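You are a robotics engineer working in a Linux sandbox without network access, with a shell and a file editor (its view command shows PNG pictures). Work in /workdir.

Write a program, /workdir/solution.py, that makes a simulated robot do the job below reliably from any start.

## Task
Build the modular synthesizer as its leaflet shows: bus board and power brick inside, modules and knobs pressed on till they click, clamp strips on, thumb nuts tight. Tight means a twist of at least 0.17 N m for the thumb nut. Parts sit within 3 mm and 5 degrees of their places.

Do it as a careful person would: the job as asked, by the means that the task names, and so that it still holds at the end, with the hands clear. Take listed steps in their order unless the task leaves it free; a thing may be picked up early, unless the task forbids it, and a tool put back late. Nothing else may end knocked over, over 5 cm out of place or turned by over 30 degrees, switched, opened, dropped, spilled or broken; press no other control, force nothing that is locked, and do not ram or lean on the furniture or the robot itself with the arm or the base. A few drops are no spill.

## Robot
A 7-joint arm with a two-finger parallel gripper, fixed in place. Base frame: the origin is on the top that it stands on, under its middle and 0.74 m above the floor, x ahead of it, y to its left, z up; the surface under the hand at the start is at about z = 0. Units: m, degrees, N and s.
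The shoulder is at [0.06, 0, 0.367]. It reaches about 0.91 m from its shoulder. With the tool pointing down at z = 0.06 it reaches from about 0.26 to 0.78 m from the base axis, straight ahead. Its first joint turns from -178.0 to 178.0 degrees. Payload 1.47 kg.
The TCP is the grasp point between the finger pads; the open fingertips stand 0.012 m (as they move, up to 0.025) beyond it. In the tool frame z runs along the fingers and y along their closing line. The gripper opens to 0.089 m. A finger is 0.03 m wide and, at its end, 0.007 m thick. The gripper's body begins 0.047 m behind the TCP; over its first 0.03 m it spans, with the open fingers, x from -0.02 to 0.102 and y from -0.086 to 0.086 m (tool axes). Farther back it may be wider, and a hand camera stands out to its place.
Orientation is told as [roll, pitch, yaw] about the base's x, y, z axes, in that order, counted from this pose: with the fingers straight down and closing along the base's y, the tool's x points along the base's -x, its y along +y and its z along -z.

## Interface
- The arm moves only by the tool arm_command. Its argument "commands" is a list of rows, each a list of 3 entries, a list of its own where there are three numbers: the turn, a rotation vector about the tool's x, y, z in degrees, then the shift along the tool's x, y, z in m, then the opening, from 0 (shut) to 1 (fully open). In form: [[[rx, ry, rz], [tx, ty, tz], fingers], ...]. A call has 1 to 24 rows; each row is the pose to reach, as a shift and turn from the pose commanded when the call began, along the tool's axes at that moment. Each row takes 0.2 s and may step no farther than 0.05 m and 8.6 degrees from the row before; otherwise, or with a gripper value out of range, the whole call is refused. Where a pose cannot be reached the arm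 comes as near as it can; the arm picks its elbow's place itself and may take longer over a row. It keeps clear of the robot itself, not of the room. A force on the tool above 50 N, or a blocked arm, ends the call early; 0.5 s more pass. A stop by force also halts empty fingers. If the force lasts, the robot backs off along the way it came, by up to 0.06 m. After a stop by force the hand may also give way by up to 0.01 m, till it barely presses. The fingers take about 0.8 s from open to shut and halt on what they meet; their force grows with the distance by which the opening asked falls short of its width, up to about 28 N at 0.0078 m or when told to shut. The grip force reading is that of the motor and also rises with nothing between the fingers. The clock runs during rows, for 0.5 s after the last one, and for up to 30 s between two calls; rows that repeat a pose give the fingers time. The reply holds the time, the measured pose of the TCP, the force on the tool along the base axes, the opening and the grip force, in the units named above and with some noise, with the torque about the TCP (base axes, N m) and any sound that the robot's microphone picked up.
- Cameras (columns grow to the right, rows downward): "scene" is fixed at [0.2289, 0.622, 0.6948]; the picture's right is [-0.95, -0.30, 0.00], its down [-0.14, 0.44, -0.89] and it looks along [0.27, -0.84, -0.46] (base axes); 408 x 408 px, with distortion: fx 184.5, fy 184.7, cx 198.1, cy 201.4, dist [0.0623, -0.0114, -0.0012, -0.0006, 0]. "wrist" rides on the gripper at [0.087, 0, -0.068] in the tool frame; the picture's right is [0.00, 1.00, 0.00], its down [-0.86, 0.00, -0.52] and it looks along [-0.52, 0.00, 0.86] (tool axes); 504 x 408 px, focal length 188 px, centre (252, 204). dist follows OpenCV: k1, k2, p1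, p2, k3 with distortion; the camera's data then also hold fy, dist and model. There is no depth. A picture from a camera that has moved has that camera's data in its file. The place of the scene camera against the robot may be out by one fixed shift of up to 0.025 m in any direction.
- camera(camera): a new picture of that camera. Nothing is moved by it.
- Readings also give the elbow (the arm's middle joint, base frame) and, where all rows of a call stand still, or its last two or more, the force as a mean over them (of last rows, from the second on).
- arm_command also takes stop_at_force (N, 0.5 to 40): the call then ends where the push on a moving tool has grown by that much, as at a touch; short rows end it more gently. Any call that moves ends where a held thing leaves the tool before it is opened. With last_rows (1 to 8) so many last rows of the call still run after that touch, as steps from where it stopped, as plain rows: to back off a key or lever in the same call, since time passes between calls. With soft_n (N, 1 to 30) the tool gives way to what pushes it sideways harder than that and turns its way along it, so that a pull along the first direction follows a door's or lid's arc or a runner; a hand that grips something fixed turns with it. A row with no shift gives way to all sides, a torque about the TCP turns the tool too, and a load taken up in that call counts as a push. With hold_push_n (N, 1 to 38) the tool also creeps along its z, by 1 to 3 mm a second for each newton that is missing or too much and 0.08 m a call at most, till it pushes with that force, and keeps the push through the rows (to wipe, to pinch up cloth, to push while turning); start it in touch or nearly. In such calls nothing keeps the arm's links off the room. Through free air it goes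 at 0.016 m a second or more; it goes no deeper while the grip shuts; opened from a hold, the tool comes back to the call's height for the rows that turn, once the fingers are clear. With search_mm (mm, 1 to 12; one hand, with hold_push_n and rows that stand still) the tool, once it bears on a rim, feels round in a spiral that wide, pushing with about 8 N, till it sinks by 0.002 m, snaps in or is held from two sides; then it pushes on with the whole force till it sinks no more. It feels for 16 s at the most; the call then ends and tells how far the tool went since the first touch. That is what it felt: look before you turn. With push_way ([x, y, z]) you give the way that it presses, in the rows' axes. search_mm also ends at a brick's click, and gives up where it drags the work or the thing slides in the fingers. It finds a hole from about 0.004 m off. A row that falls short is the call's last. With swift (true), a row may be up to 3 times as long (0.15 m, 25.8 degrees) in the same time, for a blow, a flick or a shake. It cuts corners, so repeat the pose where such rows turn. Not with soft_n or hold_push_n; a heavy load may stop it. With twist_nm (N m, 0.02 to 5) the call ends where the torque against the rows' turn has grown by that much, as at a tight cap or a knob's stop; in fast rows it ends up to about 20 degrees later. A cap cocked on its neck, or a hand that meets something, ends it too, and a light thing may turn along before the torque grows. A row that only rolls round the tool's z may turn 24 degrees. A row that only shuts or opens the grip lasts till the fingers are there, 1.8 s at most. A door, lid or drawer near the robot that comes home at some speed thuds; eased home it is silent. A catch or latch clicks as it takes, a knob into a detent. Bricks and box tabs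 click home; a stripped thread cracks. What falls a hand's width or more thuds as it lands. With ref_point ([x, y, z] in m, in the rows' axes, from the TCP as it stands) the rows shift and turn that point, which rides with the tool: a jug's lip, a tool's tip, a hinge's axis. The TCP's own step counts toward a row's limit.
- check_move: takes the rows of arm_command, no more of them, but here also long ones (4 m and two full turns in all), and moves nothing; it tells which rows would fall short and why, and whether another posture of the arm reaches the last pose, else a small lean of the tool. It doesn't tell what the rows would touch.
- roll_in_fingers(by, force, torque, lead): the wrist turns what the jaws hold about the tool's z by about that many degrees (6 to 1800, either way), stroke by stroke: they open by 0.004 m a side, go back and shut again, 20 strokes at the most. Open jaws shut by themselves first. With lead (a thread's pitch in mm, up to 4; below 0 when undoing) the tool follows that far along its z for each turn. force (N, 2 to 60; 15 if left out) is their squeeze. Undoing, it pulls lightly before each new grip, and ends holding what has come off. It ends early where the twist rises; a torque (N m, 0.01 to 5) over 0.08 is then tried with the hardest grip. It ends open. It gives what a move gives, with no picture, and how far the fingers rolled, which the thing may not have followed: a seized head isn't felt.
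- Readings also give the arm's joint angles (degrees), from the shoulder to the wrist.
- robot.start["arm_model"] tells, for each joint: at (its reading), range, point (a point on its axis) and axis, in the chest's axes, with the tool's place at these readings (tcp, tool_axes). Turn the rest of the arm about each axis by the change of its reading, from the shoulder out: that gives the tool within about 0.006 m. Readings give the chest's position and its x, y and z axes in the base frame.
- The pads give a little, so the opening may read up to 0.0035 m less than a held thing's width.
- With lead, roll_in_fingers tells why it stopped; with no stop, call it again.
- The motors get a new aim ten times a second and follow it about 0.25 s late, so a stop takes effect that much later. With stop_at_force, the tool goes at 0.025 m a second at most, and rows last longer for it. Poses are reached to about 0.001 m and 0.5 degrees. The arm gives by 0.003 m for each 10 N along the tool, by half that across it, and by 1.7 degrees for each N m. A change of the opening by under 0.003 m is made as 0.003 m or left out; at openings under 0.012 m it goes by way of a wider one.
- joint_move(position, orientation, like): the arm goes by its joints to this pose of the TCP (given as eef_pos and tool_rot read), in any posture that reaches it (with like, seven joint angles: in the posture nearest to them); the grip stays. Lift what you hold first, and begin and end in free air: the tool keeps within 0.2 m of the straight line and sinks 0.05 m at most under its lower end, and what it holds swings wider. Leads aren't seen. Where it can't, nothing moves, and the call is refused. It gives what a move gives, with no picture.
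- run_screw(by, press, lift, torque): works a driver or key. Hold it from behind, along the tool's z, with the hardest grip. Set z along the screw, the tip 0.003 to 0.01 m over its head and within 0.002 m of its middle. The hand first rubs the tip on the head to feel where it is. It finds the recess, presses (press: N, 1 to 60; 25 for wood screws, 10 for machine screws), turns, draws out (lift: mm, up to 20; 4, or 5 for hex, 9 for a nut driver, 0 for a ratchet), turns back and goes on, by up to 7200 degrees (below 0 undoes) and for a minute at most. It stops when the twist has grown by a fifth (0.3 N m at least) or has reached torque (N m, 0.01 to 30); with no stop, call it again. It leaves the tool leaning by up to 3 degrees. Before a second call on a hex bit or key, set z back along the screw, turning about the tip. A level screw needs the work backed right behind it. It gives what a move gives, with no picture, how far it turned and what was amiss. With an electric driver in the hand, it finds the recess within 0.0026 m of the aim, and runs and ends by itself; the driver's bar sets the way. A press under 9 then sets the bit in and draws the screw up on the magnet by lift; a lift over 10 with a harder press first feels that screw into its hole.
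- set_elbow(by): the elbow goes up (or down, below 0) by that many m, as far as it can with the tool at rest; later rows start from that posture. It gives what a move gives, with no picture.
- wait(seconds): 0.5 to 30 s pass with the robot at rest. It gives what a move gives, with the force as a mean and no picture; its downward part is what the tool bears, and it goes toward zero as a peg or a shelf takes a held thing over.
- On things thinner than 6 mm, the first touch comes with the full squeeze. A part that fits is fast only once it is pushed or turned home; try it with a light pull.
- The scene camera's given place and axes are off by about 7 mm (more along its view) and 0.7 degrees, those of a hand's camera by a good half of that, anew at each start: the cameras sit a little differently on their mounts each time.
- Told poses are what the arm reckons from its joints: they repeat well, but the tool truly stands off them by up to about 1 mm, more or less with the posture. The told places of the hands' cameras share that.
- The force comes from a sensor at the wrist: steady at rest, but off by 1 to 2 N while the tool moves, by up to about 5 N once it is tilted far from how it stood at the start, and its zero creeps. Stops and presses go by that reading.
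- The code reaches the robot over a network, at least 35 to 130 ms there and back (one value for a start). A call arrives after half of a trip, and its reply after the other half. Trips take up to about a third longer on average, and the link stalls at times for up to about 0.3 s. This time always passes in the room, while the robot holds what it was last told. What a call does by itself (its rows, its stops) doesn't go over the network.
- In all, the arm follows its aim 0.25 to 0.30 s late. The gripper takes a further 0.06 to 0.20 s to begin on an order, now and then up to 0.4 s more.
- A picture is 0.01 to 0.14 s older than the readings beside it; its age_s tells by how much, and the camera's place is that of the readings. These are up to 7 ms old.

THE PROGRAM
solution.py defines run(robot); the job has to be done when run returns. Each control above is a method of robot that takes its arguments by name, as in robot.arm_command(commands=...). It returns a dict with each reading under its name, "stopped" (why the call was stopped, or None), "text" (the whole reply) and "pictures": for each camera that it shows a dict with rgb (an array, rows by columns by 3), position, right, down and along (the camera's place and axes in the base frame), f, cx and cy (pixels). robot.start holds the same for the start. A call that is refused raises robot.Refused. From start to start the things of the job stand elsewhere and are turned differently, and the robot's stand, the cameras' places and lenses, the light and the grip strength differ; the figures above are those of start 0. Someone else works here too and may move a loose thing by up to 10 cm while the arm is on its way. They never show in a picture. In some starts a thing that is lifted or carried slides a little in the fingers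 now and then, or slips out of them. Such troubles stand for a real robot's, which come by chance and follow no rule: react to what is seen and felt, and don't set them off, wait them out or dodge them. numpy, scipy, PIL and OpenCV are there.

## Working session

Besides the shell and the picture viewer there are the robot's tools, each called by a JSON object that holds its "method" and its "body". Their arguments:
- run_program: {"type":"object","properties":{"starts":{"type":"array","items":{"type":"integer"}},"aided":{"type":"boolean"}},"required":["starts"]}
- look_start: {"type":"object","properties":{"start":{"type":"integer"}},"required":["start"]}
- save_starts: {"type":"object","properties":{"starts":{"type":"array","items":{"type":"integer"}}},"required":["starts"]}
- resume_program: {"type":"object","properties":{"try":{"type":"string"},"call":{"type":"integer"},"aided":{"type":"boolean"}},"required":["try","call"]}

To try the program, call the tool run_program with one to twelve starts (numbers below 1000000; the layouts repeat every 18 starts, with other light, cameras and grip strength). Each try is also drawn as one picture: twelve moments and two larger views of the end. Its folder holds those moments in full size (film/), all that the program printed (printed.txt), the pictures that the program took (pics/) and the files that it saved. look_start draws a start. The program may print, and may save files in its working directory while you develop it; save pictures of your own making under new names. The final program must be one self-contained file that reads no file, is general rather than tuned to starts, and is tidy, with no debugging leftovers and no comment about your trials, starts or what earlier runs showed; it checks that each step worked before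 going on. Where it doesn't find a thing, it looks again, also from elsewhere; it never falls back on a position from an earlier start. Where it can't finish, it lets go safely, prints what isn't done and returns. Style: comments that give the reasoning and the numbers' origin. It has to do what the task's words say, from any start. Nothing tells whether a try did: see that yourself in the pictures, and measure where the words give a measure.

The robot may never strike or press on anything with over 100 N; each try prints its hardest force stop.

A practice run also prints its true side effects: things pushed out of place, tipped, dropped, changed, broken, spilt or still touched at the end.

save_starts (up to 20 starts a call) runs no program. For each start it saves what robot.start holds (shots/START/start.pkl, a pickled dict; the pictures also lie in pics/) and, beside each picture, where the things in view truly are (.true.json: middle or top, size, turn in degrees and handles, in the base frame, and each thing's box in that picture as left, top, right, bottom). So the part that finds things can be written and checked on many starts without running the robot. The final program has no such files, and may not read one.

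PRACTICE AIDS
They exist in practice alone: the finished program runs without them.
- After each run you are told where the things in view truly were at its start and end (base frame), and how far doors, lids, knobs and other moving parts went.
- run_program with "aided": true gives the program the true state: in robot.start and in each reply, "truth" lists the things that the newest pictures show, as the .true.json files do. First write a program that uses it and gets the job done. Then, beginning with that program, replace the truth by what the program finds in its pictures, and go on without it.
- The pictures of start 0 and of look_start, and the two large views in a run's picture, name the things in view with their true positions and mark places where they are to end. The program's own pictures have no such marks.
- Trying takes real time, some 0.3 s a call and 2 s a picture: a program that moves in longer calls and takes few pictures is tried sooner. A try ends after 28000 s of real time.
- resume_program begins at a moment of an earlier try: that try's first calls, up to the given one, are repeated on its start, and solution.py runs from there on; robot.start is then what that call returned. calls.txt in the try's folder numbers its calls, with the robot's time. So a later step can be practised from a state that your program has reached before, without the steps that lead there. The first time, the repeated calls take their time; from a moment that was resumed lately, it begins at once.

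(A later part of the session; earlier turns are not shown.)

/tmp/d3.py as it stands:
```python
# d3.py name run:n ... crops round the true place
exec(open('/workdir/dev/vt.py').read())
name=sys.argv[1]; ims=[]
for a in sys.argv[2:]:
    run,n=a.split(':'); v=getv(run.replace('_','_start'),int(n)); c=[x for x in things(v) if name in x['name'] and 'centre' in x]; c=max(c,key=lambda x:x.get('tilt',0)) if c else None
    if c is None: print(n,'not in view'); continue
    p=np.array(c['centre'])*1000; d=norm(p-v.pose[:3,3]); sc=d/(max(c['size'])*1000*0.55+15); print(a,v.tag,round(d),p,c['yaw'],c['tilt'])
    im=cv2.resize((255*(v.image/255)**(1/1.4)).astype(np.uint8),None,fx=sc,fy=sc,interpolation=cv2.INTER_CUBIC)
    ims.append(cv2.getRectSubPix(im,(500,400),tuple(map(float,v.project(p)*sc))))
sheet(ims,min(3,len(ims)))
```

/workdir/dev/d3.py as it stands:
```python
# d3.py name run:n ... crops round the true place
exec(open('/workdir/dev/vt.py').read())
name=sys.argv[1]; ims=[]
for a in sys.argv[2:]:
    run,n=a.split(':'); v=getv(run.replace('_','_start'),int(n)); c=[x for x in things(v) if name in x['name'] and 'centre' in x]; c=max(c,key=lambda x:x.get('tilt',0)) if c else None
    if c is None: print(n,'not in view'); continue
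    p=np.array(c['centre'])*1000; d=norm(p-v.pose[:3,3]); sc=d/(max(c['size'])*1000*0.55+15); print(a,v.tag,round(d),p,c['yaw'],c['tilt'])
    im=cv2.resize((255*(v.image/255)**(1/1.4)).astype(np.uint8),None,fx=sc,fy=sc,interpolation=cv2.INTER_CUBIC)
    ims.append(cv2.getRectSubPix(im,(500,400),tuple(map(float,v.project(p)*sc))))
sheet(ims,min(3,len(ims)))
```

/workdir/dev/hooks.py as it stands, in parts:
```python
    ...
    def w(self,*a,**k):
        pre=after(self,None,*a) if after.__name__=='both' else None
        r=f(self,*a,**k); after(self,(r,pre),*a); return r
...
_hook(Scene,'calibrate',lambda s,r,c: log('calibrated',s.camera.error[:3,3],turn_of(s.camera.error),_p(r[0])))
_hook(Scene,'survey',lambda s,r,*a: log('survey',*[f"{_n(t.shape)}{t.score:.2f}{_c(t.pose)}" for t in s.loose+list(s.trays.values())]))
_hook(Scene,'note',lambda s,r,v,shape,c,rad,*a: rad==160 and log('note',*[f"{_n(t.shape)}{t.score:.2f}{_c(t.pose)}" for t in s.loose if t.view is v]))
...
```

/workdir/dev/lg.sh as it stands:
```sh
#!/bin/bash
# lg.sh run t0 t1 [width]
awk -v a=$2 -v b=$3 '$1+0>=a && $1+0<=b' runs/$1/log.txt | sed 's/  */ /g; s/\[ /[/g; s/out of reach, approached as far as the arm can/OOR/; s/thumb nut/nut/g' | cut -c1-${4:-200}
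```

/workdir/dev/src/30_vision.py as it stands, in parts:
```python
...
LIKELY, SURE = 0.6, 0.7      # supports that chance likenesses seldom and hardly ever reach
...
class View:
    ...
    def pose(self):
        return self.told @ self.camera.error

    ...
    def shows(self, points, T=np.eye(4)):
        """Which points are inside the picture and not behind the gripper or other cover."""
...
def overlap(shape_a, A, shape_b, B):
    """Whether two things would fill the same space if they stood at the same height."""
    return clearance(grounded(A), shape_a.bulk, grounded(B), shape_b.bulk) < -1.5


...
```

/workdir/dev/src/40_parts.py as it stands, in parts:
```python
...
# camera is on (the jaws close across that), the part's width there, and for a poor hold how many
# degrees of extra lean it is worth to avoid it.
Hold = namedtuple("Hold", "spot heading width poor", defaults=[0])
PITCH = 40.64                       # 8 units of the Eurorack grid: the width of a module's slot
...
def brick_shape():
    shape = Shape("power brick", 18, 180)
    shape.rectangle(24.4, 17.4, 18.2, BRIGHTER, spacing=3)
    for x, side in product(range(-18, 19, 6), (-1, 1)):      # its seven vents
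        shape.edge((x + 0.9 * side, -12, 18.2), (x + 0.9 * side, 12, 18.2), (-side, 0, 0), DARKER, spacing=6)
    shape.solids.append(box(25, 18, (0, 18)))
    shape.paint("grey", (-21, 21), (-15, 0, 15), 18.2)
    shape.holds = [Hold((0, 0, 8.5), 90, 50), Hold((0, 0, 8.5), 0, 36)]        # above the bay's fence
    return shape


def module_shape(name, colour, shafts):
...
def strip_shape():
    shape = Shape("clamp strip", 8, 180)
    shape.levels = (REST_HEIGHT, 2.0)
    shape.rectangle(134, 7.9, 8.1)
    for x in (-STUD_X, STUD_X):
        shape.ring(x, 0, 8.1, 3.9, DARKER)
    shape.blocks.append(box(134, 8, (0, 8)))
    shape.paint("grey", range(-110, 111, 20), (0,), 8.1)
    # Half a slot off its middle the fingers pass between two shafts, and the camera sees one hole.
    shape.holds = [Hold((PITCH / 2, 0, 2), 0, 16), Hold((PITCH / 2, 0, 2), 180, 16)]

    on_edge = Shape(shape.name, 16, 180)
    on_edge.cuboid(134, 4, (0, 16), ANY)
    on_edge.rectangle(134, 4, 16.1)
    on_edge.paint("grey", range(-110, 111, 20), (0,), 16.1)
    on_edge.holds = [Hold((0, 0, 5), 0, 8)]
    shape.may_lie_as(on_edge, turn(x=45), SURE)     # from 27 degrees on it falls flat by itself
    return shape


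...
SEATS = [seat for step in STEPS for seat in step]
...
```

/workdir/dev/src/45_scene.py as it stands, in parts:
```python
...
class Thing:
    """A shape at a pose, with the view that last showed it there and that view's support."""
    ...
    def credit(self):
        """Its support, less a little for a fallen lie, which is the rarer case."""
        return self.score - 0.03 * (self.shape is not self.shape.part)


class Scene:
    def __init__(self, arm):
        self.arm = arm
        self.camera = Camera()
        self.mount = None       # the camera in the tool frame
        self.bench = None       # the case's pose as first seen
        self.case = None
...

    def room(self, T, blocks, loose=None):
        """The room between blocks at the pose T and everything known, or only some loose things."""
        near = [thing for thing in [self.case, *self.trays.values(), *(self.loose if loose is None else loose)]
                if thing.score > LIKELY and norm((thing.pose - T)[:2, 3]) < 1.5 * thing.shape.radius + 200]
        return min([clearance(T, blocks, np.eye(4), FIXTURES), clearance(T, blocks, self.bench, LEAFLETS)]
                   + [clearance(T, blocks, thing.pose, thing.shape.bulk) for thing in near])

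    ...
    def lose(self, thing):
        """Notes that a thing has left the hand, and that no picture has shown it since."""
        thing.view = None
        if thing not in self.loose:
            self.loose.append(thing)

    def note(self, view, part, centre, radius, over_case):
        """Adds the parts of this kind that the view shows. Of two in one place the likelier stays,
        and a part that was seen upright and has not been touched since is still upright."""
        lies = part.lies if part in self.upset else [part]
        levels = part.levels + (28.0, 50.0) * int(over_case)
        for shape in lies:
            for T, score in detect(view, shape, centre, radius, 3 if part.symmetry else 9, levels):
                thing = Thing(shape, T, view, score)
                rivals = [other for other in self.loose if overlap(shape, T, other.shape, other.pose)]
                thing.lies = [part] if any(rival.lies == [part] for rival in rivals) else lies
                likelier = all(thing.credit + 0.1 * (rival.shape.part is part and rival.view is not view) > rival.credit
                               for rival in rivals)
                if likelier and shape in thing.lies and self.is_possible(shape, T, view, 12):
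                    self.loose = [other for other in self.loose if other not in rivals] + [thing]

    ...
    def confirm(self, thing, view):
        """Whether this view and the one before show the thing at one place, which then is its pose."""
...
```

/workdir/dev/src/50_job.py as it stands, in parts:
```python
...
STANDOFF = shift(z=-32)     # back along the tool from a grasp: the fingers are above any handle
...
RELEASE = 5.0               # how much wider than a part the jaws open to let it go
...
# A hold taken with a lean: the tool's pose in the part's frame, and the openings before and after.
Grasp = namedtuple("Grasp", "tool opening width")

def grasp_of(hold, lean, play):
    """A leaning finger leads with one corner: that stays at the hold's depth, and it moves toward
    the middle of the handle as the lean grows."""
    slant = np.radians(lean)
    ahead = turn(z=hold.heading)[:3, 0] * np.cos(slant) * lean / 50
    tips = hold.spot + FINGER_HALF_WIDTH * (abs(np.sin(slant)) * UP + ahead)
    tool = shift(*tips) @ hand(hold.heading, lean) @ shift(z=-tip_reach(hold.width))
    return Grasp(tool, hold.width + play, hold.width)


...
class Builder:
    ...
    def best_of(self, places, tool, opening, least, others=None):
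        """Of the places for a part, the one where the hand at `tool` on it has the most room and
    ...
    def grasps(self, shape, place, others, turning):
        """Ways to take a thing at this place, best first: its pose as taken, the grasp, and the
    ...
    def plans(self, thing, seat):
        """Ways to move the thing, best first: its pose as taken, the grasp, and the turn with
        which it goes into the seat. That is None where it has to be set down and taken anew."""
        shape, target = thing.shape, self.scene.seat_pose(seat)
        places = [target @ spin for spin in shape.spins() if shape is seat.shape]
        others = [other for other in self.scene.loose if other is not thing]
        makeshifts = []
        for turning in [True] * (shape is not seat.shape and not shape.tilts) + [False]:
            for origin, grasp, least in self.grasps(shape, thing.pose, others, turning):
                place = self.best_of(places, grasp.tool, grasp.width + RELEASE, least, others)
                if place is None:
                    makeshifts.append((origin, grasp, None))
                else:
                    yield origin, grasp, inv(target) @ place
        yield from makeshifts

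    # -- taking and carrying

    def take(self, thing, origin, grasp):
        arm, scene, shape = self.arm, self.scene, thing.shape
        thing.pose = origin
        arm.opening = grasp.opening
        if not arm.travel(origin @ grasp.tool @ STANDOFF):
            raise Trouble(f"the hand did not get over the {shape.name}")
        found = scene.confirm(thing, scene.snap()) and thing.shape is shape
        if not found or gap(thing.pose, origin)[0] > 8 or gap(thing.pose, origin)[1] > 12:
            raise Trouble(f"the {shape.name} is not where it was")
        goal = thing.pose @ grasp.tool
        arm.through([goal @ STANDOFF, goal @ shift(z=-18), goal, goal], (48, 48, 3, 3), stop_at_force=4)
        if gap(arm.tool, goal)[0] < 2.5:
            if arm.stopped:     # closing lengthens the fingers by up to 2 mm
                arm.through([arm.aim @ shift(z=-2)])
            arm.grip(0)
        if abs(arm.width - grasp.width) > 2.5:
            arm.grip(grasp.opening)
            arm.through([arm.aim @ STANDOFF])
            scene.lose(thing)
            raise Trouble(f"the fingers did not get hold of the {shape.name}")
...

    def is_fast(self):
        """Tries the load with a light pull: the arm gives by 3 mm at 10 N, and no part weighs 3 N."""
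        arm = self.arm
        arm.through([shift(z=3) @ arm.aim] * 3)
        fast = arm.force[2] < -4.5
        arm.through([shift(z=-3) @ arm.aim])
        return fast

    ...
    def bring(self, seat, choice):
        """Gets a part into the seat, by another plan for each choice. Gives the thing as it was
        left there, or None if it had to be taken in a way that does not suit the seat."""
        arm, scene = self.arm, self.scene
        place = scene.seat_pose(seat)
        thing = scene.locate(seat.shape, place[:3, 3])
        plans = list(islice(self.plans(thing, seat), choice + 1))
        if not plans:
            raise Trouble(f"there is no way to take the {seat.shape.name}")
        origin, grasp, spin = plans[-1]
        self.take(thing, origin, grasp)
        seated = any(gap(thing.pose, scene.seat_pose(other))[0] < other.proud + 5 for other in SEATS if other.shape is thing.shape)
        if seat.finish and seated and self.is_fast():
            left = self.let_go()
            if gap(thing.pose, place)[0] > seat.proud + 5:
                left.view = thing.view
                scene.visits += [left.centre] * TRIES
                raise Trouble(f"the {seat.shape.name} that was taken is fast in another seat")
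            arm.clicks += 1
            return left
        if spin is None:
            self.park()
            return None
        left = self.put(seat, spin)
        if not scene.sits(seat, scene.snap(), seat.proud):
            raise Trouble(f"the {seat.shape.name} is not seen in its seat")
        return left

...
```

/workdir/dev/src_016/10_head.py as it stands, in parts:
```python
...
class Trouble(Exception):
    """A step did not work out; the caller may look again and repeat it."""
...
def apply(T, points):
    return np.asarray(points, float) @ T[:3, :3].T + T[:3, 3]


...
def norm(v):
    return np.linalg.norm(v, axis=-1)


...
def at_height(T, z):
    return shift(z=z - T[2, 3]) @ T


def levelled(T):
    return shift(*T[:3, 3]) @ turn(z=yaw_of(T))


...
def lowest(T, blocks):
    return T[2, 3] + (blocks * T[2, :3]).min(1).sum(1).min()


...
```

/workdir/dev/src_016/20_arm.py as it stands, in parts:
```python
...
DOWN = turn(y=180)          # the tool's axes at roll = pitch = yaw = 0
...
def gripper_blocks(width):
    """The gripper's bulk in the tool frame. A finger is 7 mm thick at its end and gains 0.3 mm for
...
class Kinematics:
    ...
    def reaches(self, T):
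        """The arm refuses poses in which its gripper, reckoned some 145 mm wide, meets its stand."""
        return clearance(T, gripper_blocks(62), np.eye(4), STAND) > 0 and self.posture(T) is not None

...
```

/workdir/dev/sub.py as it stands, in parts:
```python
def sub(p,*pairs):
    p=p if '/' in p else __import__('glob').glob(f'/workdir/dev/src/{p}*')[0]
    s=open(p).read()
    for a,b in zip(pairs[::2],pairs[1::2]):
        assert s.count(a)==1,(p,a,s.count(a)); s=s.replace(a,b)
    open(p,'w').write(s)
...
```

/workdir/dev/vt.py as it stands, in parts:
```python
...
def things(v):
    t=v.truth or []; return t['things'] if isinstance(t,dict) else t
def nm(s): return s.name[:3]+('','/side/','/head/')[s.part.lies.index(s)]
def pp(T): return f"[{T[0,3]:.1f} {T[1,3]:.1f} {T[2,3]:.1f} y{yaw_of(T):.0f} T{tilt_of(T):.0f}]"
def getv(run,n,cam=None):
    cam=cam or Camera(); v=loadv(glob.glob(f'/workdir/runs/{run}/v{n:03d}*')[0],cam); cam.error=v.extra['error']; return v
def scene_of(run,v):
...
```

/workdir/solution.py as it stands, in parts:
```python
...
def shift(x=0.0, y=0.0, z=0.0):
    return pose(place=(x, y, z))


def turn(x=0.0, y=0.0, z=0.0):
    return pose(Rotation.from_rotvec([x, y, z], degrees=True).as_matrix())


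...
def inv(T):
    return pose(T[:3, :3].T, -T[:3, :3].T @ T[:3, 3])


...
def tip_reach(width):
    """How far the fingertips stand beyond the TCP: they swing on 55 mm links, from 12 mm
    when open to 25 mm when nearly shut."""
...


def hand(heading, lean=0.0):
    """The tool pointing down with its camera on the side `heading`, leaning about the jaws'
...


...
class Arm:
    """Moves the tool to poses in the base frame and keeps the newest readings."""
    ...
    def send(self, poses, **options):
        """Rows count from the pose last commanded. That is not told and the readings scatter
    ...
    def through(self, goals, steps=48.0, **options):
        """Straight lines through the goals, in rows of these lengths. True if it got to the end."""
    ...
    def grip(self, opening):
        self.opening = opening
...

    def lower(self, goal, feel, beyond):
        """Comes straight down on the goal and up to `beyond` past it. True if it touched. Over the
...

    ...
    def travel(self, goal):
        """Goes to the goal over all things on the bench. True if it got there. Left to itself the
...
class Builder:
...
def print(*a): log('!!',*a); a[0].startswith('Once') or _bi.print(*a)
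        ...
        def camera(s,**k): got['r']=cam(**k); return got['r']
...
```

View /workdir/v/a.png

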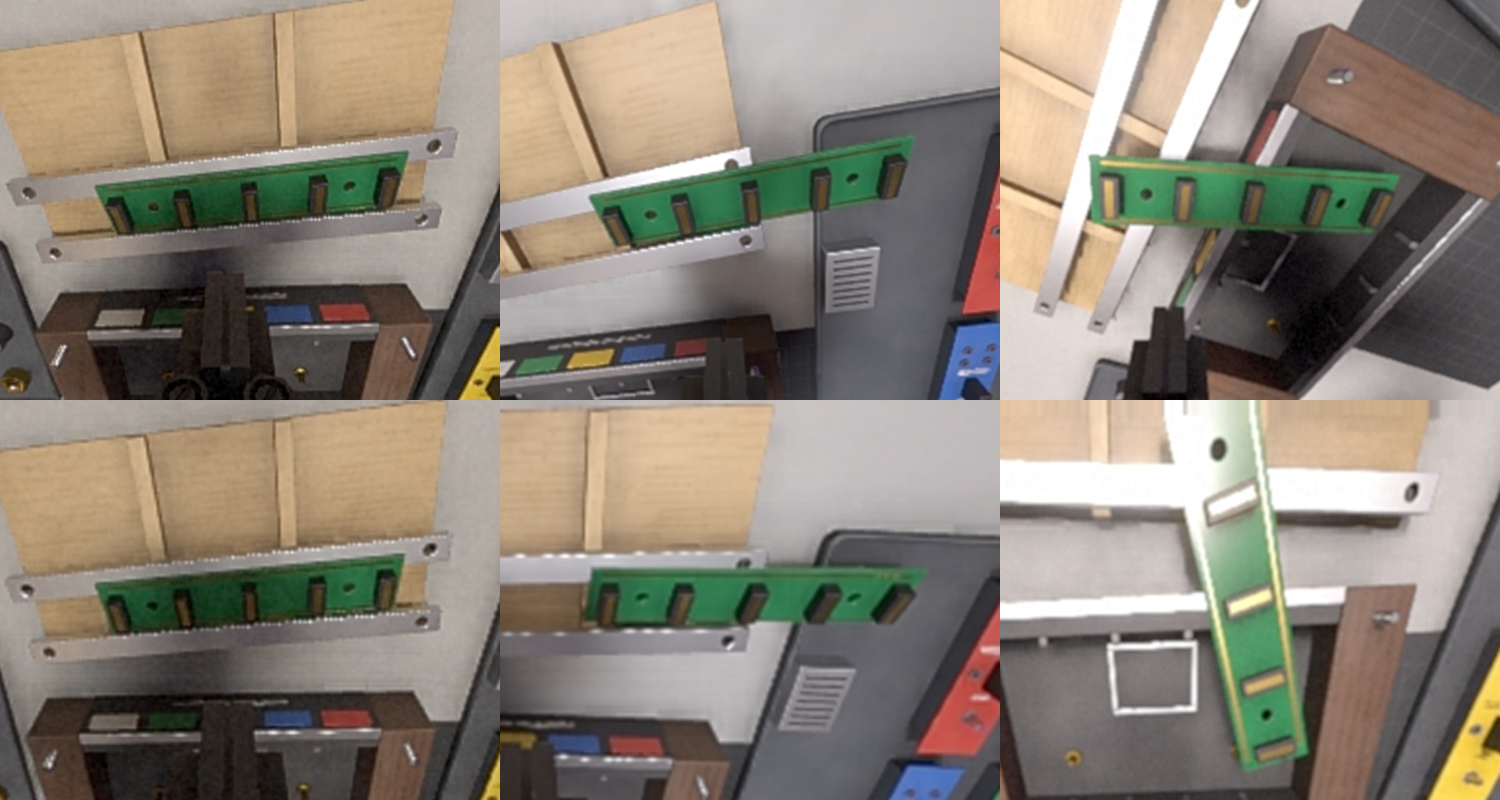

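```bash
cd /workdir; dev/lg.sh 017_start62 136 200 150 | grep -v arm_ | head -14;  dev/lg.sh 017_start68 132 170 150 | grep -v arm_ | head -12; dev/lg.sh 017_start74 396 425 150 | head -20; dev/lg.sh 017_start64 683 700 150 | grep -v arm_ | head -6;  dev/lg.sh 017_start66 796 856 150 | grep -v arm_ | head -24
```

```text
 136.8 !! LIES tilt 124 [-252.9 -82.1 22.0 y-180.0]
 136.8 !! Once more: the red module slipped out of the fingers.
 138.3 #69 v23 locate red oscillator module tilt 124 [-252.9 -82.1 22.0 y-180.0]
 138.3 confirm red False [0.0] [-216.2 -74.9 4.8 y-0.4] moved [0. 0.]
 138.3 note red/side/0.63[-114.7 -112.0 81.0 y89.5 T55.6]
 153.5 #71 v24 locate red oscillator module tilt 124 [-252.9 -82.1 22.0 y-180.0]
 153.5 confirm red/side/ False 23 [0.63, 0.09] [-114.7 -112.0 81.0 y89.5 T55.6] moved [0. 0.]
 153.5 note
 171.2 #73 v25 survey red oscillator module tilt 124 [-252.9 -82.1 22.0 y-180.0]
 171.2 survey blu0.96[-294.9 2.3 6.2 y-0.4] yel0.97[-208.4 5.0 6.5 y11.7] gre0.98[-370.8 2.9 6.0 y-0.5] whi0.99[-371.9 -138.8 8.6 y-0.5] cla0.91[-12.9
 175.8 #75 v26 locate red oscillator module tilt 124 [-252.9 -82.1 22.0 y-180.0]
 175.8 confirm red/side/ True 25 [0.78, 0.59] [-236.9 -82.0 27.9 y-174.1 T69.7] moved [2.2 177.6]
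 175.8 !! Once more: there is no way to take the red module.
 182.3 #77 v27 locate red oscillator module tilt 124 [-252.9 -82.1 22.0 y-180.0]
 132.1 !! LIES tilt 21 [-17.3 19.6 30.1 y90.4]
 132.1 !! Once more: the power brick slipped out of the fingers.
 134.7 #60 v21 locate power brick tilt 21 [-17.3 19.6 30.1 y90.4]
 134.7 confirm pow False [0.12] [-71.7 -71.2 50.1 y166.2] moved [0. 0.]
 134.7 note pow0.97[-16.4 15.4 28.4 y-90.3 T21.4] pow0.64[-21.6 -39.2 49.3 y0.3]
 137.5 #62 v22 locate power brick tilt 21 [-17.3 19.6 30.1 y90.4]
 137.5 confirm pow True 21 [0.94, 0.99] [-14.8 19.2 21.3 y-89.7 T19.6] moved [8.3 2.4]
 137.5 !! Once more: there is no way to take the power brick.
 139.3 #64 v23 locate power brick tilt 21 [-17.3 19.6 30.1 y90.4]
 139.3 confirm pow False 21 [0.64, 0.26] [-21.6 -39.2 49.3 y0.3] moved [0. 0.]
 139.3 note pow0.99[-14.7 17.2 25.4 y-90.6 T21.3] pow0.52[-8.6 -31.3 35.0 y0.1]
 142.7 #66 v24 locate power brick tilt 21 [-17.3 19.6 30.1 y90.4]
 396.1 #179 arm_4 [-0.3 -26.7 120.0 y-89.9 T0.3] F [-0.5, -0.3, -0.7] w 0.0 [8 14 -21 141 11 27 -67] 
 396.1 !! LIES tilt 0 [-6.0 -31.6 23.1 y1.4]
 396.1 !! Once more: the power brick slipped out of the fingers.
 398.8 #180 arm_10 [-14.4 -30.8 188.8 y-150.1 T0.4] F [0.0, -0.2, -0.2] w 0.0 [16 5 -31 137 4 38 -3] 
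 398.8 #181 v79 locate
 398.8 confirm pow False [0.15] [-46.5 -45.2 9.1 y-179.9] moved [0. 0.]
 398.8 note pow0.98[-6.9 -32.3 17.2 y1.0]
 402.0 #182 arm_5 [57.8 1.0 92.6 y-149.1 T15.1] F [-0.2, -1.1, 0.1] w 0.0 [-22 11 14 164 22 -10 -16] 
 402.0 #183 v80 locate
 402.0 confirm pow True 79 [0.95, 0.97] [-5.5 -31.5 14.1 y1.2] moved [3.5 0.2]
 402.0 take pow tool on part [0.0 0.0 31.1 y90.0] open 60 tool [465.6 -102.6 45.2 y45.9]
 405.4 #184 arm_13 [-5.8 -31.3 77.0 y-88.9] F [-0.1, -0.2, -0.4] w 60.5 [-11 21 -3 139 4 20 -63] 
 405.4 #185 v81 take
 405.4 confirm pow True 80 [0.98, 0.96] [-5.5 -32.8 16.1 y-178.7 T5.4] moved [2.4 5.4]
 407.4 #186 arm_10 [-5.9 -28.3 64.4 y-88.6 T5.5] F [-0.3, -0.8, 0.2] w 60.5 [-20 23 5 141 12 13 -73] stopped in row 4: TOUCH
 408.4 #187 arm_2 [-6.0 -28.2 64.5 y-88.6 T5.5] F [-0.3, -0.7, 0.1] w 60.5 [-20 23 5 141 12 13 -73] 
 409.1 #188 arm_1 [-5.1 -24.6 96.0 y-88.5 T5.5] F [0.1, -0.4, -0.8] w 60.5 [-20 17 4 143 11 18 -72] 
 409.1 !! Once more: the fingers did not get hold of the power brick.
 412.4 #189 arm_13 [26.5 -16.8 195.6 y-148.9] F [-0.2, -0.2, -0.5] w 60.5 [-12 -4 -2 145 0 38 1] 
 412.4 #190 v82 locate bus board tilt 21 [-51.1 -63.0 57.1 y107.4]
 683.7 !! LIES tilt 0 [0.6 58.5 53.4 y0.0]
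 683.7 !! LIES tilt 0 [-4.3 -86.4 3.3 y0.0]
 683.7 !! Once more: the clamp strip slipped out of the fingers.
 687.2 #262 v82 locate
 687.2 confirm cla False [0.11] [-2.5 -107.9 -0.7 y-179.9] moved [0. 0.]
 687.2 note cla0.95[-5.3 -86.7 0.2 y0.2] cla0.51[-151.2 -61.6 44.1 y84.3]
 796.5 !! LIES tilt 0 [-0.7 58.5 53.7 y0.5]
 796.5 !! LIES tilt 180 [-0.3 -101.4 3.2 y2.5]
 796.5 !! Once more: the clamp strip slipped out of the fingers.
 800.0 #351 v131 locate clamp strip tilt 180 [-0.3 -101.4 3.2 y2.5]
 800.0 confirm cla False [0.26] [-2.3 -108.1 -0.9 y-179.8] moved [0. 0.]
 800.0 note cla0.51[-159.1 -77.0 15.8 y85.0 T16.2]
 805.2 #353 v132 locate clamp strip tilt 180 [-0.3 -101.4 3.2 y2.5]
 805.2 confirm cla False 131 [0.51, 0.27] [-159.1 -77.0 15.8 y85.0 T16.2] moved [0. 0.]
 805.2 note cla0.54[-187.7 -54.9 14.9 y88.1 T5.6]
 809.7 #355 v133 locate clamp strip tilt 180 [-0.3 -101.4 3.2 y2.5]
 809.7 confirm cla True 132 [0.28, 0.5] [-183.9 -56.1 3.0 y87.0] moved [12.5 5.5]
 809.7 take cla tool on part [20.3 -0.0 27.0 y-0.0] open 26 tool [295.5 -536.4 31.0 y-3.5]
 814.4 #357 v134 take clamp strip tilt 180 [-0.3 -101.4 3.2 y2.5]
 814.4 confirm cla False 133 [0.5, 0.15] [-183.9 -56.1 3.0 y-93.0] moved [0. 0.]
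 814.4 !! Once more: the clamp strip is not where it was.
 819.2 #359 v135 locate clamp strip tilt 180 [-0.3 -101.4 3.2 y2.5]
 819.2 confirm cla False 133 [0.5, 0.23] [-183.9 -56.1 3.0 y-93.0] moved [0. 0.]
 819.2 note
 828.3 #362 v136 survey clamp strip tilt 180 [-0.3 -101.4 3.2 y2.5]
 834.4 #364 v137 survey clamp strip tilt 180 [-0.3 -101.4 3.2 y2.5]
 840.5 #366 v138 survey clamp strip tilt 180 [-0.3 -101.4 3.2 y2.5]
 846.3 #368 v139 survey clamp strip tilt 180 [-0.3 -101.4 3.2 y2.5]
 846.3 survey thu0.93[258.5 25.7 3.3 y-88.5 T15.8] thu0.89[209.0 24.9 4.1 y-89.6 T19.0] thu0.84[360.6 28.2 2.0 y-89.5] thu0.83[309.9 28.4 1.9 y-89.5] 
 850.5 #370 v140 locate clamp strip tilt 180 [-0.3 -101.4 3.2 y2.5]
```

```bash
cd /workdir; python3 dev/d3.py red 017_62:25 017_62:26 017_62:27; cp v/a.png v/b1.png; python3 dev/d3.py brick 017_68:21 017_68:22 017_68:23; cp v/a.png v/b2.png; python3 dev/d3.py strip 017_66:131 017_66:137 017_66:140; cp v/a.png v/b3.png; python3 -c "
import cv2,numpy as np
cv2.imwrite('v/a.png',np.vstack([cv2.imread(f'v/b{k}.png') for k in (1,2,3)]))"
```

```text
017_62:25 survey 300 [ 302. -654.   21.] -90.0 124
017_62:26 locate 149 [ 302. -654.   21.] -90.0 124
017_62:27 locate 147 [ 302. -654.   21.] -90.0 124
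017_68:21 locate 313 [ 201. -368.   30.] 180.0 21
017_68:22 locate 166 [ 201. -368.   30.] 180.0 21
017_68:23 locate 201 [ 201. -368.   30.] 180.0 21
017_66:131 locate 283 [ 322. -352.    4.] 92.0 180
017_66:137 survey 352 [ 322. -352.    4.] 92.0 180
017_66:140 locate 192 [ 322. -352.    4.] 92.0 180
```

View /workdir/v/a.png

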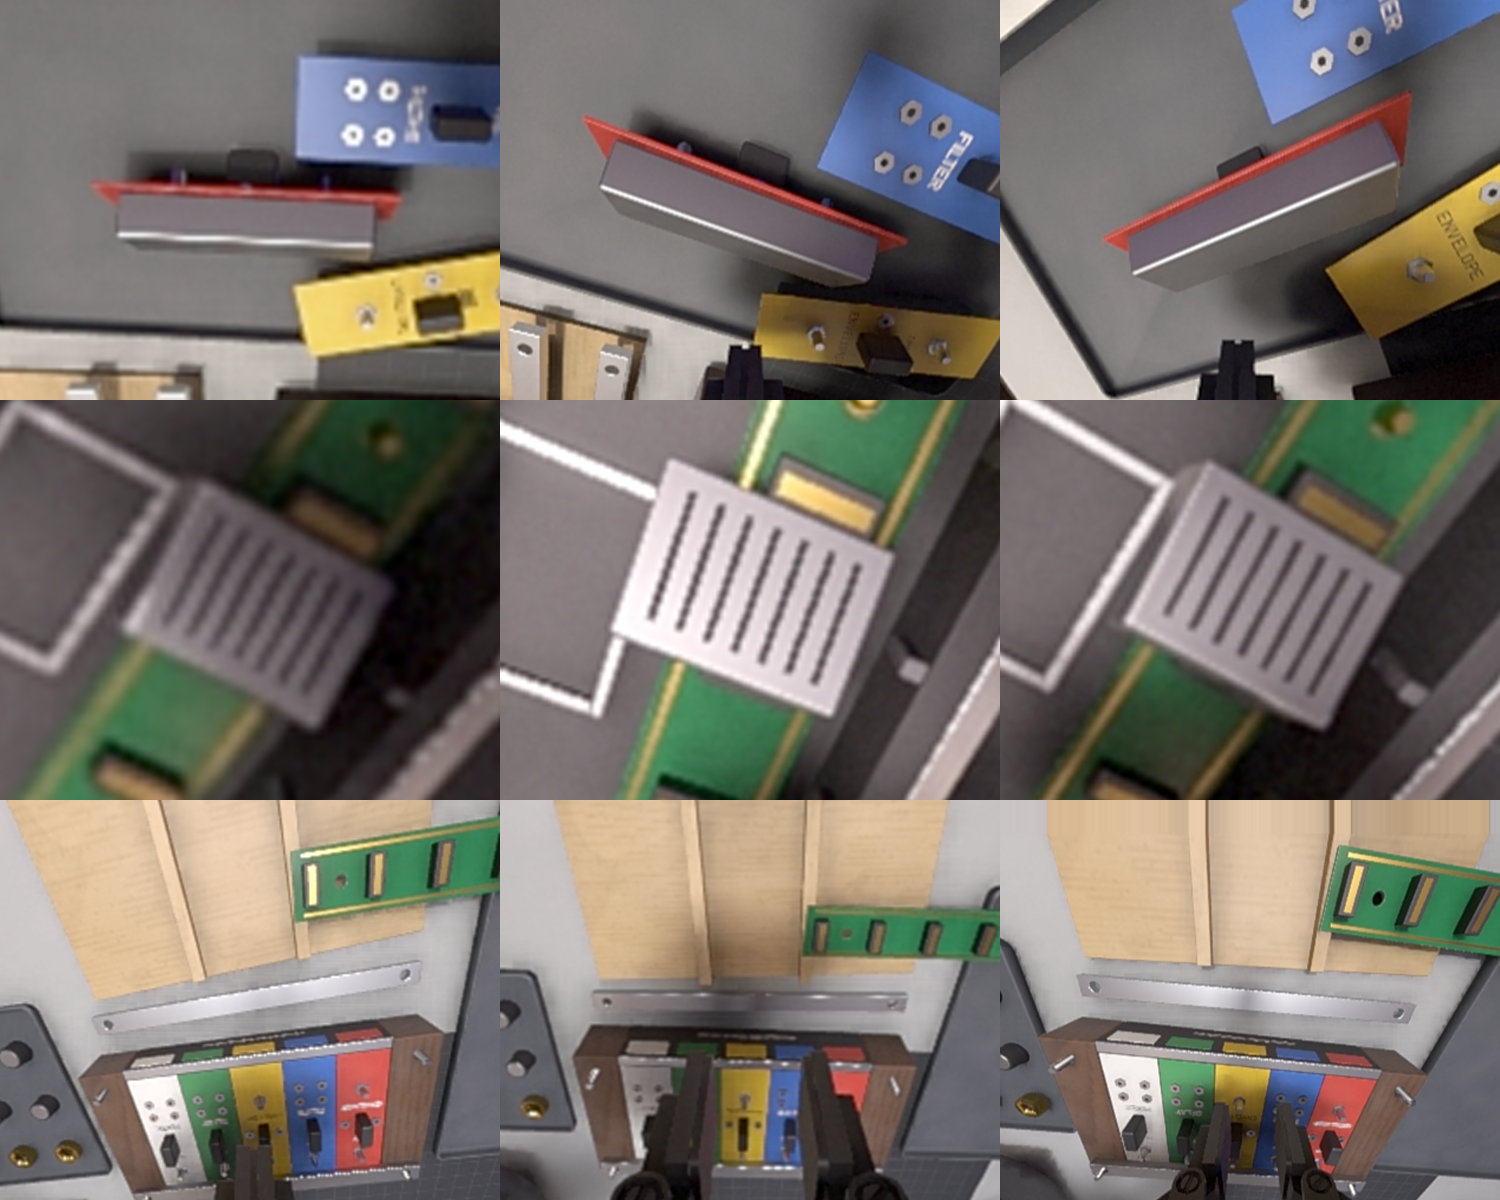

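```bash
cd /workdir; cp -r dev/src dev/src_017; sed -n 258,266p runs/017_start64/calls.txt | cut -c1-150; cat > /tmp/exp.py <<'E'

def run(robot):
    arm=Arm(robot)
    def strip():
        r=robot.camera(camera='wrist'); tr=r['truth']; tr=tr['things'] if isinstance(tr,dict) else tr
        t=min((t for t in tr if 'strip' in t['name'] and 'centre' in t),key=lambda t:t['centre'][2]); c=[t for t in tr if 'case' in t['name']]
        print(t['centre'],t['yaw'],t['tilt'],t['size'],[(x['centre'],x['yaw']) for x in c[:1]])
        return shift(*np.array(t['centre'])*1000)@turn(z=t['yaw']),c[0]
    S,c=strip(); C=np.array(c['centre'])*1000
    if (inv(S)@shift(*C))[1,3]<0: S=S@turn(z=180)
    arm.opening=0
    goal=S@shift(0,-5,4)@shift(z=tip_reach(0))@hand(-90)
    arm.travel(shift(z=70)@goal); arm.grip(0)
    print(arm.lower(goal,8,5),(arm.tool-goal)[:3,3],arm.force)
    for d,f in ((15,3),(15,6),(-30,10)):
        arm.send([arm.aim]*3,hold_push_n=f)
        way=S[:3,0]*d
        print(arm.through([shift(*way)@arm.aim],3,hold_push_n=f),arm.force,(inv(goal)@arm.tool)[:3,3])
        strip()
    arm.through([shift(z=90)@arm.aim]); strip()
E
cat dev/src/*.py /tmp/exp.py > solution.py
```

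```text
258 680.7 s arm_command
259 682.2 s arm_command
260 683.7 s arm_command
261 687.2 s arm_command
262 687.3 s camera
263 690.5 s arm_command
264 690.6 s camera
265 694.7 s arm_command
266 694.9 s camera
```

{"method": "resume_program", "body": {"try": "017_start64", "call": 262, "aided": true}}

```text
start 64: the program ran to its end; ended at 707 s after 15 calls; force stops 0; side effects: none; picture: runs/018_start64/film.png
truly, at the start (base frame, m): synthesizer case middle [0.226, -0.339, 0.034], turned 92.0 degrees; bus board middle [0.476, -0.331, 0.025], turned 85.0 degrees; power brick middle [0.356, -0.587, 0.013], turned 98.0 degrees; clamp strip middle [0.405, -0.339, 0.022], turned 90.0 degrees; clamp strip middle [0.358, -0.339, 0.022], turned 90.0 degrees; red oscillator module middle [0.351, -0.647, 0.026], turned 90.0 degrees; blue filter module middle [0.209, -0.647, 0.026], turned 90.0 degrees; yellow envelope module middle [0.209, -0.571, 0.026], turned 90.0 degrees; white mixer module middle [0.351, -0.723, 0.026], turned 90.0 degrees; green delay module middle [0.209, -0.723, 0.026], turned 90.0 degrees; thumb nut middle [0.195, -0.142, 0.011], turned 90.0 degrees; thumb nut middle [0.195, -0.092, 0.011], turned 90.0 degrees; thumb nut middle [0.195, -0.042, 0.011], turned 90.0 degrees; thumb nut middle [0.195, 0.008, 0.011], turned 90.0 degrees; encoder knob middle [0.305, -0.142, 0.013], turned 90.0 degrees; encoder knob middle [0.305, -0.092, 0.013], turned 90.0 degrees
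truly, at the end (base frame, m): synthesizer case middle [0.226, -0.339, 0.034], turned 92.0 degrees; clamp strip middle [0.168, -0.342, 0.054], turned 92.0 degrees; clamp strip middle [0.315, -0.343, 0.004], turned 92.0 degrees; red oscillator module middle [0.229, -0.421, 0.05], turned 92.0 degrees; blue filter module middle [0.228, -0.38, 0.05], turned 92.0 degrees; yellow envelope module middle [0.226, -0.339, 0.05], turned 92.0 degrees; white mixer module middle [0.223, -0.258, 0.05], turned 92.0 degrees; green delay module middle [0.225, -0.299, 0.05], turned 92.0 degrees; thumb nut middle [0.195, -0.142, 0.011], turned 90.0 degrees; thumb nut middle [0.195, -0.092, 0.011], turned 90.0 degrees; thumb nut middle [0.195, -0.042, 0.011], turned 90.0 degrees; encoder knob middle [0.305, -0.142, 0.013], turned 90.0 degrees; encoder knob middle [0.305, -0.092, 0.013], turned 90.0 degrees; encoder knob middle [0.25, -0.092, 0.013], turned 90.0 degrees; encoder knob middle [0.25, -0.142, 0.013], turned 90.0 degrees; encoder knob middle [0.25, -0.042, 0.013], turned 90.0 degrees
[0.313, -0.342, 0.004] 92.0 0 [0.268, 0.016, 0.008] [([0.226, -0.339, 0.034], 92.0)]
True [0.30304586 0.32550252 0.04136013] [0.  0.2 0.3]
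True [ 0.5 -1.4  3.4] [  0.90275317 -14.30270971  -0.04136013]
[0.313, -0.329, 0.004] 93.0 0 [0.268, 0.016, 0.008] [([0.226, -0.339, 0.034], 92.0)]
True [ 0.2 -1.9  6.1] [  1.50873495 -28.79038675  -0.14136013]
[0.313, -0.315, 0.004] 92.0 0 [0.268, 0.016, 0.008] [([0.226, -0.339, 0.034], 92.0)]
True [-0.1  1.5 11.1] [ 2.59537029  0.26523617 -0.24136013]
[0.316, -0.344, 0.004] 92.0 0 [0.268, 0.016, 0.008] [([0.226, -0.339, 0.034], 92.0)]
[0.315, -0.343, 0.004] 92.0 0 [0.268, 0.016, 0.008] [([0.226, -0.339, 0.034], 92.0)]
```

```bash
cd /workdir; cat dev/sub.py; cat > /tmp/e1.py <<'E'
exec(open('/workdir/dev/sub.py').read())
sub('45','''        """Adds the parts of this kind that the view shows. Of two in one place the likelier stays,
        and a part that was seen upright and has not been touched since is still upright."""''',
'''        """Adds the parts of this kind that the view shows. Of two rival sightings the likelier stays,
        and a part that was seen upright and has not been touched since is still upright."""''',
'''rivals = [other for other in self.loose if overlap(shape, T, other.shape, other.pose)]''',
'''rivals = [other for other in self.loose if thing.excludes(other)]''',
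'''        return self.score - 0.03 * (self.shape is not self.shape.part)
''','''        return self.score - 0.03 * (self.shape is not self.shape.part)

    def excludes(self, other):
        """Whether only one of two sightings can be true. Large parts may lie on each other."""
        shapes = (self.shape, other.shape)
        piled = min(self.score, other.score) > SURE and not any(shape.barrels for shape in shapes)
        distinct = self.shape.part is not other.shape.part or self.view is other.view
        return not (piled and distinct) and overlap(self.shape, self.pose, other.shape, other.pose)
''')
sub('40','''    shape.holds = [Hold((0, 0, 8.5), 90, 50), Hold((0, 0, 8.5), 0, 36)]        # above the bay's fence
''','''    shape.holds = [Hold((0, 0, 8.5), 90, 50), Hold((0, 0, 8.5), 0, 36)]        # above the bay's fence
    for aside in (0, 14, -14, 24, -24):     # where it lies hemmed in: by its top edge or a corner
        shape.holds += [Hold((0, aside, 13), 90, 50, 20 + abs(aside)), Hold((aside, 0, 13), 0, 36, 20 + abs(aside))]
''',
'''Hold((PITCH / 2, 0, 2), 180, 16)]
''','''Hold((PITCH / 2, 0, 2), 180, 16)]
    shape.holds += [Hold((x, 0, 2), heading, 16, x) for x in (80, 110, 128) for heading in (0, 180)]
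''',
'''    on_edge.holds = [Hold((0, 0, 5), 0, 8)]''','''    on_edge.holds = [Hold((x, 0, 5), heading, 8, x) for x in (0, 80, 110, 128) for heading in (0, 180)]''',
'''degrees of extra lean it is worth to avoid it.''','''degrees of extra lean it is worth to avoid it. A poor hold only serves to set the part down elsewhere.''')
sub('50','''Grasp = namedtuple("Grasp", "tool opening width")''','''Grasp = namedtuple("Grasp", "tool opening width poor")''',
'''hold.width + play, hold.width)''','''hold.width + play, hold.width, hold.poor)''',
'''                place = self.best_of(places, grasp.tool, grasp.width + RELEASE, least, others)
''','''                place = self.best_of(places * (not grasp.poor), grasp.tool, grasp.width + RELEASE, least, others)
''',
'''        others = [other for other in self.scene.loose if other is not thing]
        makeshifts = []
''','''        others = self.scene.besides(thing)
        makeshifts = []
''',
'''        yield from makeshifts
''','''        yield from makeshifts

    def slides(self, thing):
        """Ways to slide a thing that leaves the fingers no room to where it does: the tool's pose
        with shut fingertips on the thing's top, and the shift. The lengthwise ones come first."""
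        scene, shape, others = self.scene, thing.shape, self.scene.besides(thing)
        top = at_height(levelled(thing.pose @ shift(z=shape.height / 2)), -lowest(DOWN @ thing.pose, shape.bulk))
        touches = [top @ turn(z=yaw) @ shift(aside, 0, tip_reach(0)) @ hand(0)
                   for aside in (0, 6, -6, 12, -12) for yaw in range(0, 360, 90)]
        raised = shift(z=3) @ thing.pose
        tightest = min(scene.room(raised, shape.bulk, others) - 1, 0)
        for heading in (0, 180, 90, 270, 45, 135, 225, 315):
            for distance in range(12, 61, 8):
                way = shift(*distance * (top @ turn(z=heading))[:3, 0])
                free = (T for T in touches if all(scene.room(end, gripper_blocks(0), others) > 1
                                                  and self.arm.kin.reaches(end) for end in (T, way @ T)))
                touch = next(free, None)
                if touch is None or scene.room(way @ raised, shape.bulk, others) < tightest:
                    break
                if any(least > 1 for _, _, least in islice(self.grasps(shape, way @ thing.pose, others, False), 1)):
                    yield touch, way
                    break
''',
'''    def is_fast(self):''','''    def slide(self, thing, touch, way):
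        """The pads grip far better than the bench does, so a light push on its top takes a thing along."""
        arm = self.arm
        arm.opening = 0
        if arm.travel(touch @ STANDOFF) and arm.lower(touch, 12, 15):
            arm.send([arm.aim] * 3, hold_push_n=4)
            arm.through([way @ arm.aim], 3, hold_push_n=4)
            thing.pose = way @ thing.pose
        arm.through([arm.aim @ STANDOFF])
        self.scene.lose(thing)

    def is_fast(self):''',
'''        left there, or None if it had to be taken in a way that does not suit the seat."""''',
'''        left there, or None if it first had to be moved to where it can be taken to suit the seat."""''',
'''        if not plans:
            raise Trouble(f"there is no way to take the {seat.shape.name}")
''','''        if not plans:
            slides = list(islice(self.slides(thing), choice + 1))
            if not slides:
                raise Trouble(f"there is no way to take the {seat.shape.name}")
            self.slide(thing, *slides[-1])
            return None
''')
sub('45','''    def room(self, T, blocks, loose=None):''','''    def besides(self, thing):
        return [other for other in self.loose if other is not thing]

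    def room(self, T, blocks, loose=None):''')
E
python3 /tmp/e1.py; cat /tmp/m5.py | head -40
```

```text
def sub(p,*pairs):
    p=p if '/' in p else __import__('glob').glob(f'/workdir/dev/src/{p}*')[0]
    s=open(p).read()
    for a,b in zip(pairs[::2],pairs[1::2]):
        assert s.count(a)==1,(p,a,s.count(a)); s=s.replace(a,b)
    open(p,'w').write(s)
def cut(p,a,b,new=''):
    p=__import__('glob').glob(f'/workdir/dev/src/{p}*')[0]; s=open(p).read(); i=s.index(a); j=s.index(b,i) if b else len(s); open(p,'w').write(s[:i]+new+s[j:])
exec(open('/workdir/dev/vt.py').read())
def tpose(v,S,t):
    c=[shift(*np.array(t['centre'])*1000)@turn(z=t['yaw'])@turn(y=s*t['tilt'])@shift(z=-22) for s in (1,-1)]
    c=[fit([v],S,T,(3,3,3,3,3,3),4) for T in c]; return max(c,key=lambda T:v.support(S,T))
ims=[]
for name,ns in (('blue',(46,47,48,49,50,51)),('green',(126,127,129,130,136))):
    S=[s.shape for s in SEATS if s.shape.name.startswith(name)][0].lies[1]
    for n in ns:
        v=getv('016_start60',n); t=[x for x in things(v) if x['name'].startswith(name)]
        if not t: continue
        t=t[0]; c=np.array(t['centre'])*1000; T=tpose(v,S,t); N=copy(S); N.paints=[]
        ax=v.pose[:3,:3]@unit(np.array([0,-.33,1])); ctr=v.pose[:3,3]+ax*(10-v.pose[2,3])/ax[2]
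        o=f"{n} d{norm(v.pose[:3,3]-c):.0f} off{norm((ctr-c)[:2]):.0f} true {v.support(S,T):.2f} nopaint {v.support(N,T):.2f} whole {v.shows(S.samples[:,0],T).mean():.2f} |"
        lev=50 if name=='blue' else 2
        for F in sightings(v,S,ctr,180,lev,3):
            if norm(apply(F,22*UP)-c)<30: G,s=settle([v],S,F); o+=f" {norm(apply(F,22*UP)-c):.0f} T{tilt_of(F):.0f}->{s:.2f} T{tilt_of(G):.0f}"
        print(o); ims.append(draw(v,[(S,T)],3,(400,400)))
sheet(ims,4)
```

```bash
cd /workdir; cat > /tmp/e2.py <<'E'
exec(open('/workdir/dev/sub.py').read())
sub('45','''        shapes = (self.shape, other.shape)
        piled = min(self.score, other.score) > SURE and not any(shape.barrels for shape in shapes)
        distinct = self.shape.part is not other.shape.part or self.view is other.view
        return not (piled and distinct) and overlap(self.shape, self.pose, other.shape, other.pose)
''','''        a, b = self.shape, other.shape
        piled = a.part is not b.part and not (a.barrels or b.barrels) and min(self.score, other.score) > SURE
        return not piled and overlap(a, self.pose, b, other.pose)
''')
E
python3 /tmp/e2.py; cat > dev/m6.py <<'E'
# m6.py run:name:n1:n2 ... offline note / confirm / plans / slides
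exec(open('/workdir/dev/vt.py').read())
for a in sys.argv[1:]:
    run,name,n1,n2=a.split(':'); run=run.replace('_','_start'); v=getv(run,int(n1)); w=getv(run,int(n2),v.camera)
    B,sc=scene_of(run,v); byname={s.shape.name:s.shape for s in SEATS}
    seat=[s for s in SEATS if name in s.shape.name and s not in sc.built][0]; part=seat.shape
    sc.loose=[Thing(byname[n],T,None,.95) for n,T in v.extra['loose'] if byname[n] is not part]; sc.upset.add(part)
    tr=[x for x in things(v) if name in x['name'] and 'centre' in x]; tr=min(tr,key=lambda x:(-x['tilt'],x['centre'][2])); c=np.array(tr['centre'])*1000
    t0=time.time(); sc.note(v,part,c+(20,20,0),160,norm(c[:2]-sc.case.pose[:2,3])<300)
    mine=[t for t in sc.loose if t.shape.part is part]; C=inv(sc.case.pose)
    print(a,'true',apply(C,c),tr['tilt'],*[f"{nm(t.shape)}{t.score:.2f}{pp(C@t.pose)}" for t in mine],f'{time.time()-t0:.0f}s')
    if not mine: continue
    t=min(mine,key=lambda t:norm(t.centre-c)); ok=sc.confirm(t,w); t0=time.time()
    pl=list(islice(B.plans(t,seat),3)); print('   confirm',ok,f"{t.score:.2f}",pp(C@t.pose),'plans',[(pp(g.tool),g.poor,s is not None) for o,g,s in pl],f'{time.time()-t0:.0f}s')
    if not pl:
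        t0=time.time(); print('   slides',[(pp(C@T),(C[:3,:3]@w[:3,3]).round()) for T,w in islice(B.slides(t),2)],f'{time.time()-t0:.0f}s')
E
python3 dev/m6.py 017_61:red:38:43 017_63:bus:12:14 017_66:bus:12:14 017_74:bus:12:16 017_62:red:25:26 017_68:brick:21:22 017_64:strip:82:83 017_66:strip:137:140
```

```text
017_61:red:38:43 true [-259.45 -110.69   27.85] 1 red0.95[-259.5 -110.8 6.5 y-9 T1] 12s
   confirm True 0.95 [-260.0 -111.9 4.8 y-9 T0] plans [('[0.0 0.0 51.9 y90 T180]', 0, True), ('[-0.0 -0.0 51.9 y-90 T180]', 0, True), ('[0.0 -0.0 52.0 y-0 T180]', 0, True)] 0s
017_63:bus:12:14 true [ -12.9  -161.18   30.13] 15 bus0.85[-12.6 -162.1 26.0 y4 T10] 3s
   confirm True 0.86 [-12.5 -162.2 26.0 y5 T10] plans [('[0.0 0.0 29.4 y90 T180]', 0, True), ('[-0.0 -1.4 31.6 y90 T170]', 0, True), ('[0.0 1.4 31.6 y90 T170]', 0, True)] 0s
017_66:bus:12:14 true [-131.37 -173.61   28.03] 20 bus0.85[-131.2 -175.7 24.6 y1 T20] 3s
   confirm True 0.80 [-131.0 -175.5 23.6 y2 T20] plans [('[-0.0 -1.4 31.6 y90 T170]', 0, True), ('[0.0 0.0 29.4 y90 T180]', 0, True), ('[-0.0 -2.5 32.8 y90 T162]', 0, True)] 0s
017_74:bus:12:16 true [-51.04 -67.22  56.09] 9 bus0.85[-50.6 -67.6 51.6 y-73 T7] 4s
   confirm True 0.66 [-50.3 -67.6 51.1 y-73 T7] plans [('[0.0 0.0 29.4 y90 T180]', 0, True), ('[-0.0 -1.4 31.6 y90 T170]', 0, True), ('[0.0 1.4 31.6 y90 T170]', 0, True)] 0s
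017_62:red:25:26 true [-252.89  -82.06   22.  ] 124 red/side/0.85[-236.0 -81.8 29.8 y11 T114] 8s
   confirm True 0.69 [-236.9 -82.0 27.9 y-174 T110] plans [] 1s
   slides [] 12s
017_68:brick:21:22 true [-17.27  19.61  30.08] 21 pow0.97[-16.4 15.3 28.4 y-90 T21] pow0.64[-21.6 -39.2 49.3 y0 T0] 1s
   confirm True 0.97 [-14.8 19.2 21.3 y-90 T20] plans [('[-15.3 0.0 39.5 y-0 T170]', 34, False), ('[15.3 -0.0 39.5 y-0 T170]', 34, False), ('[-16.4 0.0 40.7 y-0 T162]', 34, False)] 1s
017_64:strip:82:83 true [ -4.3  -86.4    3.34] 0 cla0.95[-5.3 -86.7 0.2 y0 T0] 2s
   confirm True 0.94 [-5.9 -86.4 -0.7 y0 T0] plans [] 1s
   slides [('[-5.9 -92.4 31.6 y-90 T180]', array([-28.,  -0.,  -0.])), ('[-5.9 -92.4 31.6 y-90 T180]', array([  0., -28.,  -0.]))] 4s
017_66:strip:137:140 true [  -0.29 -101.37    3.17] 180 cla0.54[-62.0 -159.4 54.4 y13 T8] cla0.52[-14.1 -99.7 44.6 y-0 T0] 2s
   confirm False 0.52 [-14.1 -99.7 44.6 y-0 T0] plans [('[20.3 -0.0 27.0 y-0 T180]', 0, True), ('[20.3 0.0 27.0 y180 T180]', 0, True), ('[18.9 0.0 29.2 y-0 T170]', 0, True)] 0s
```

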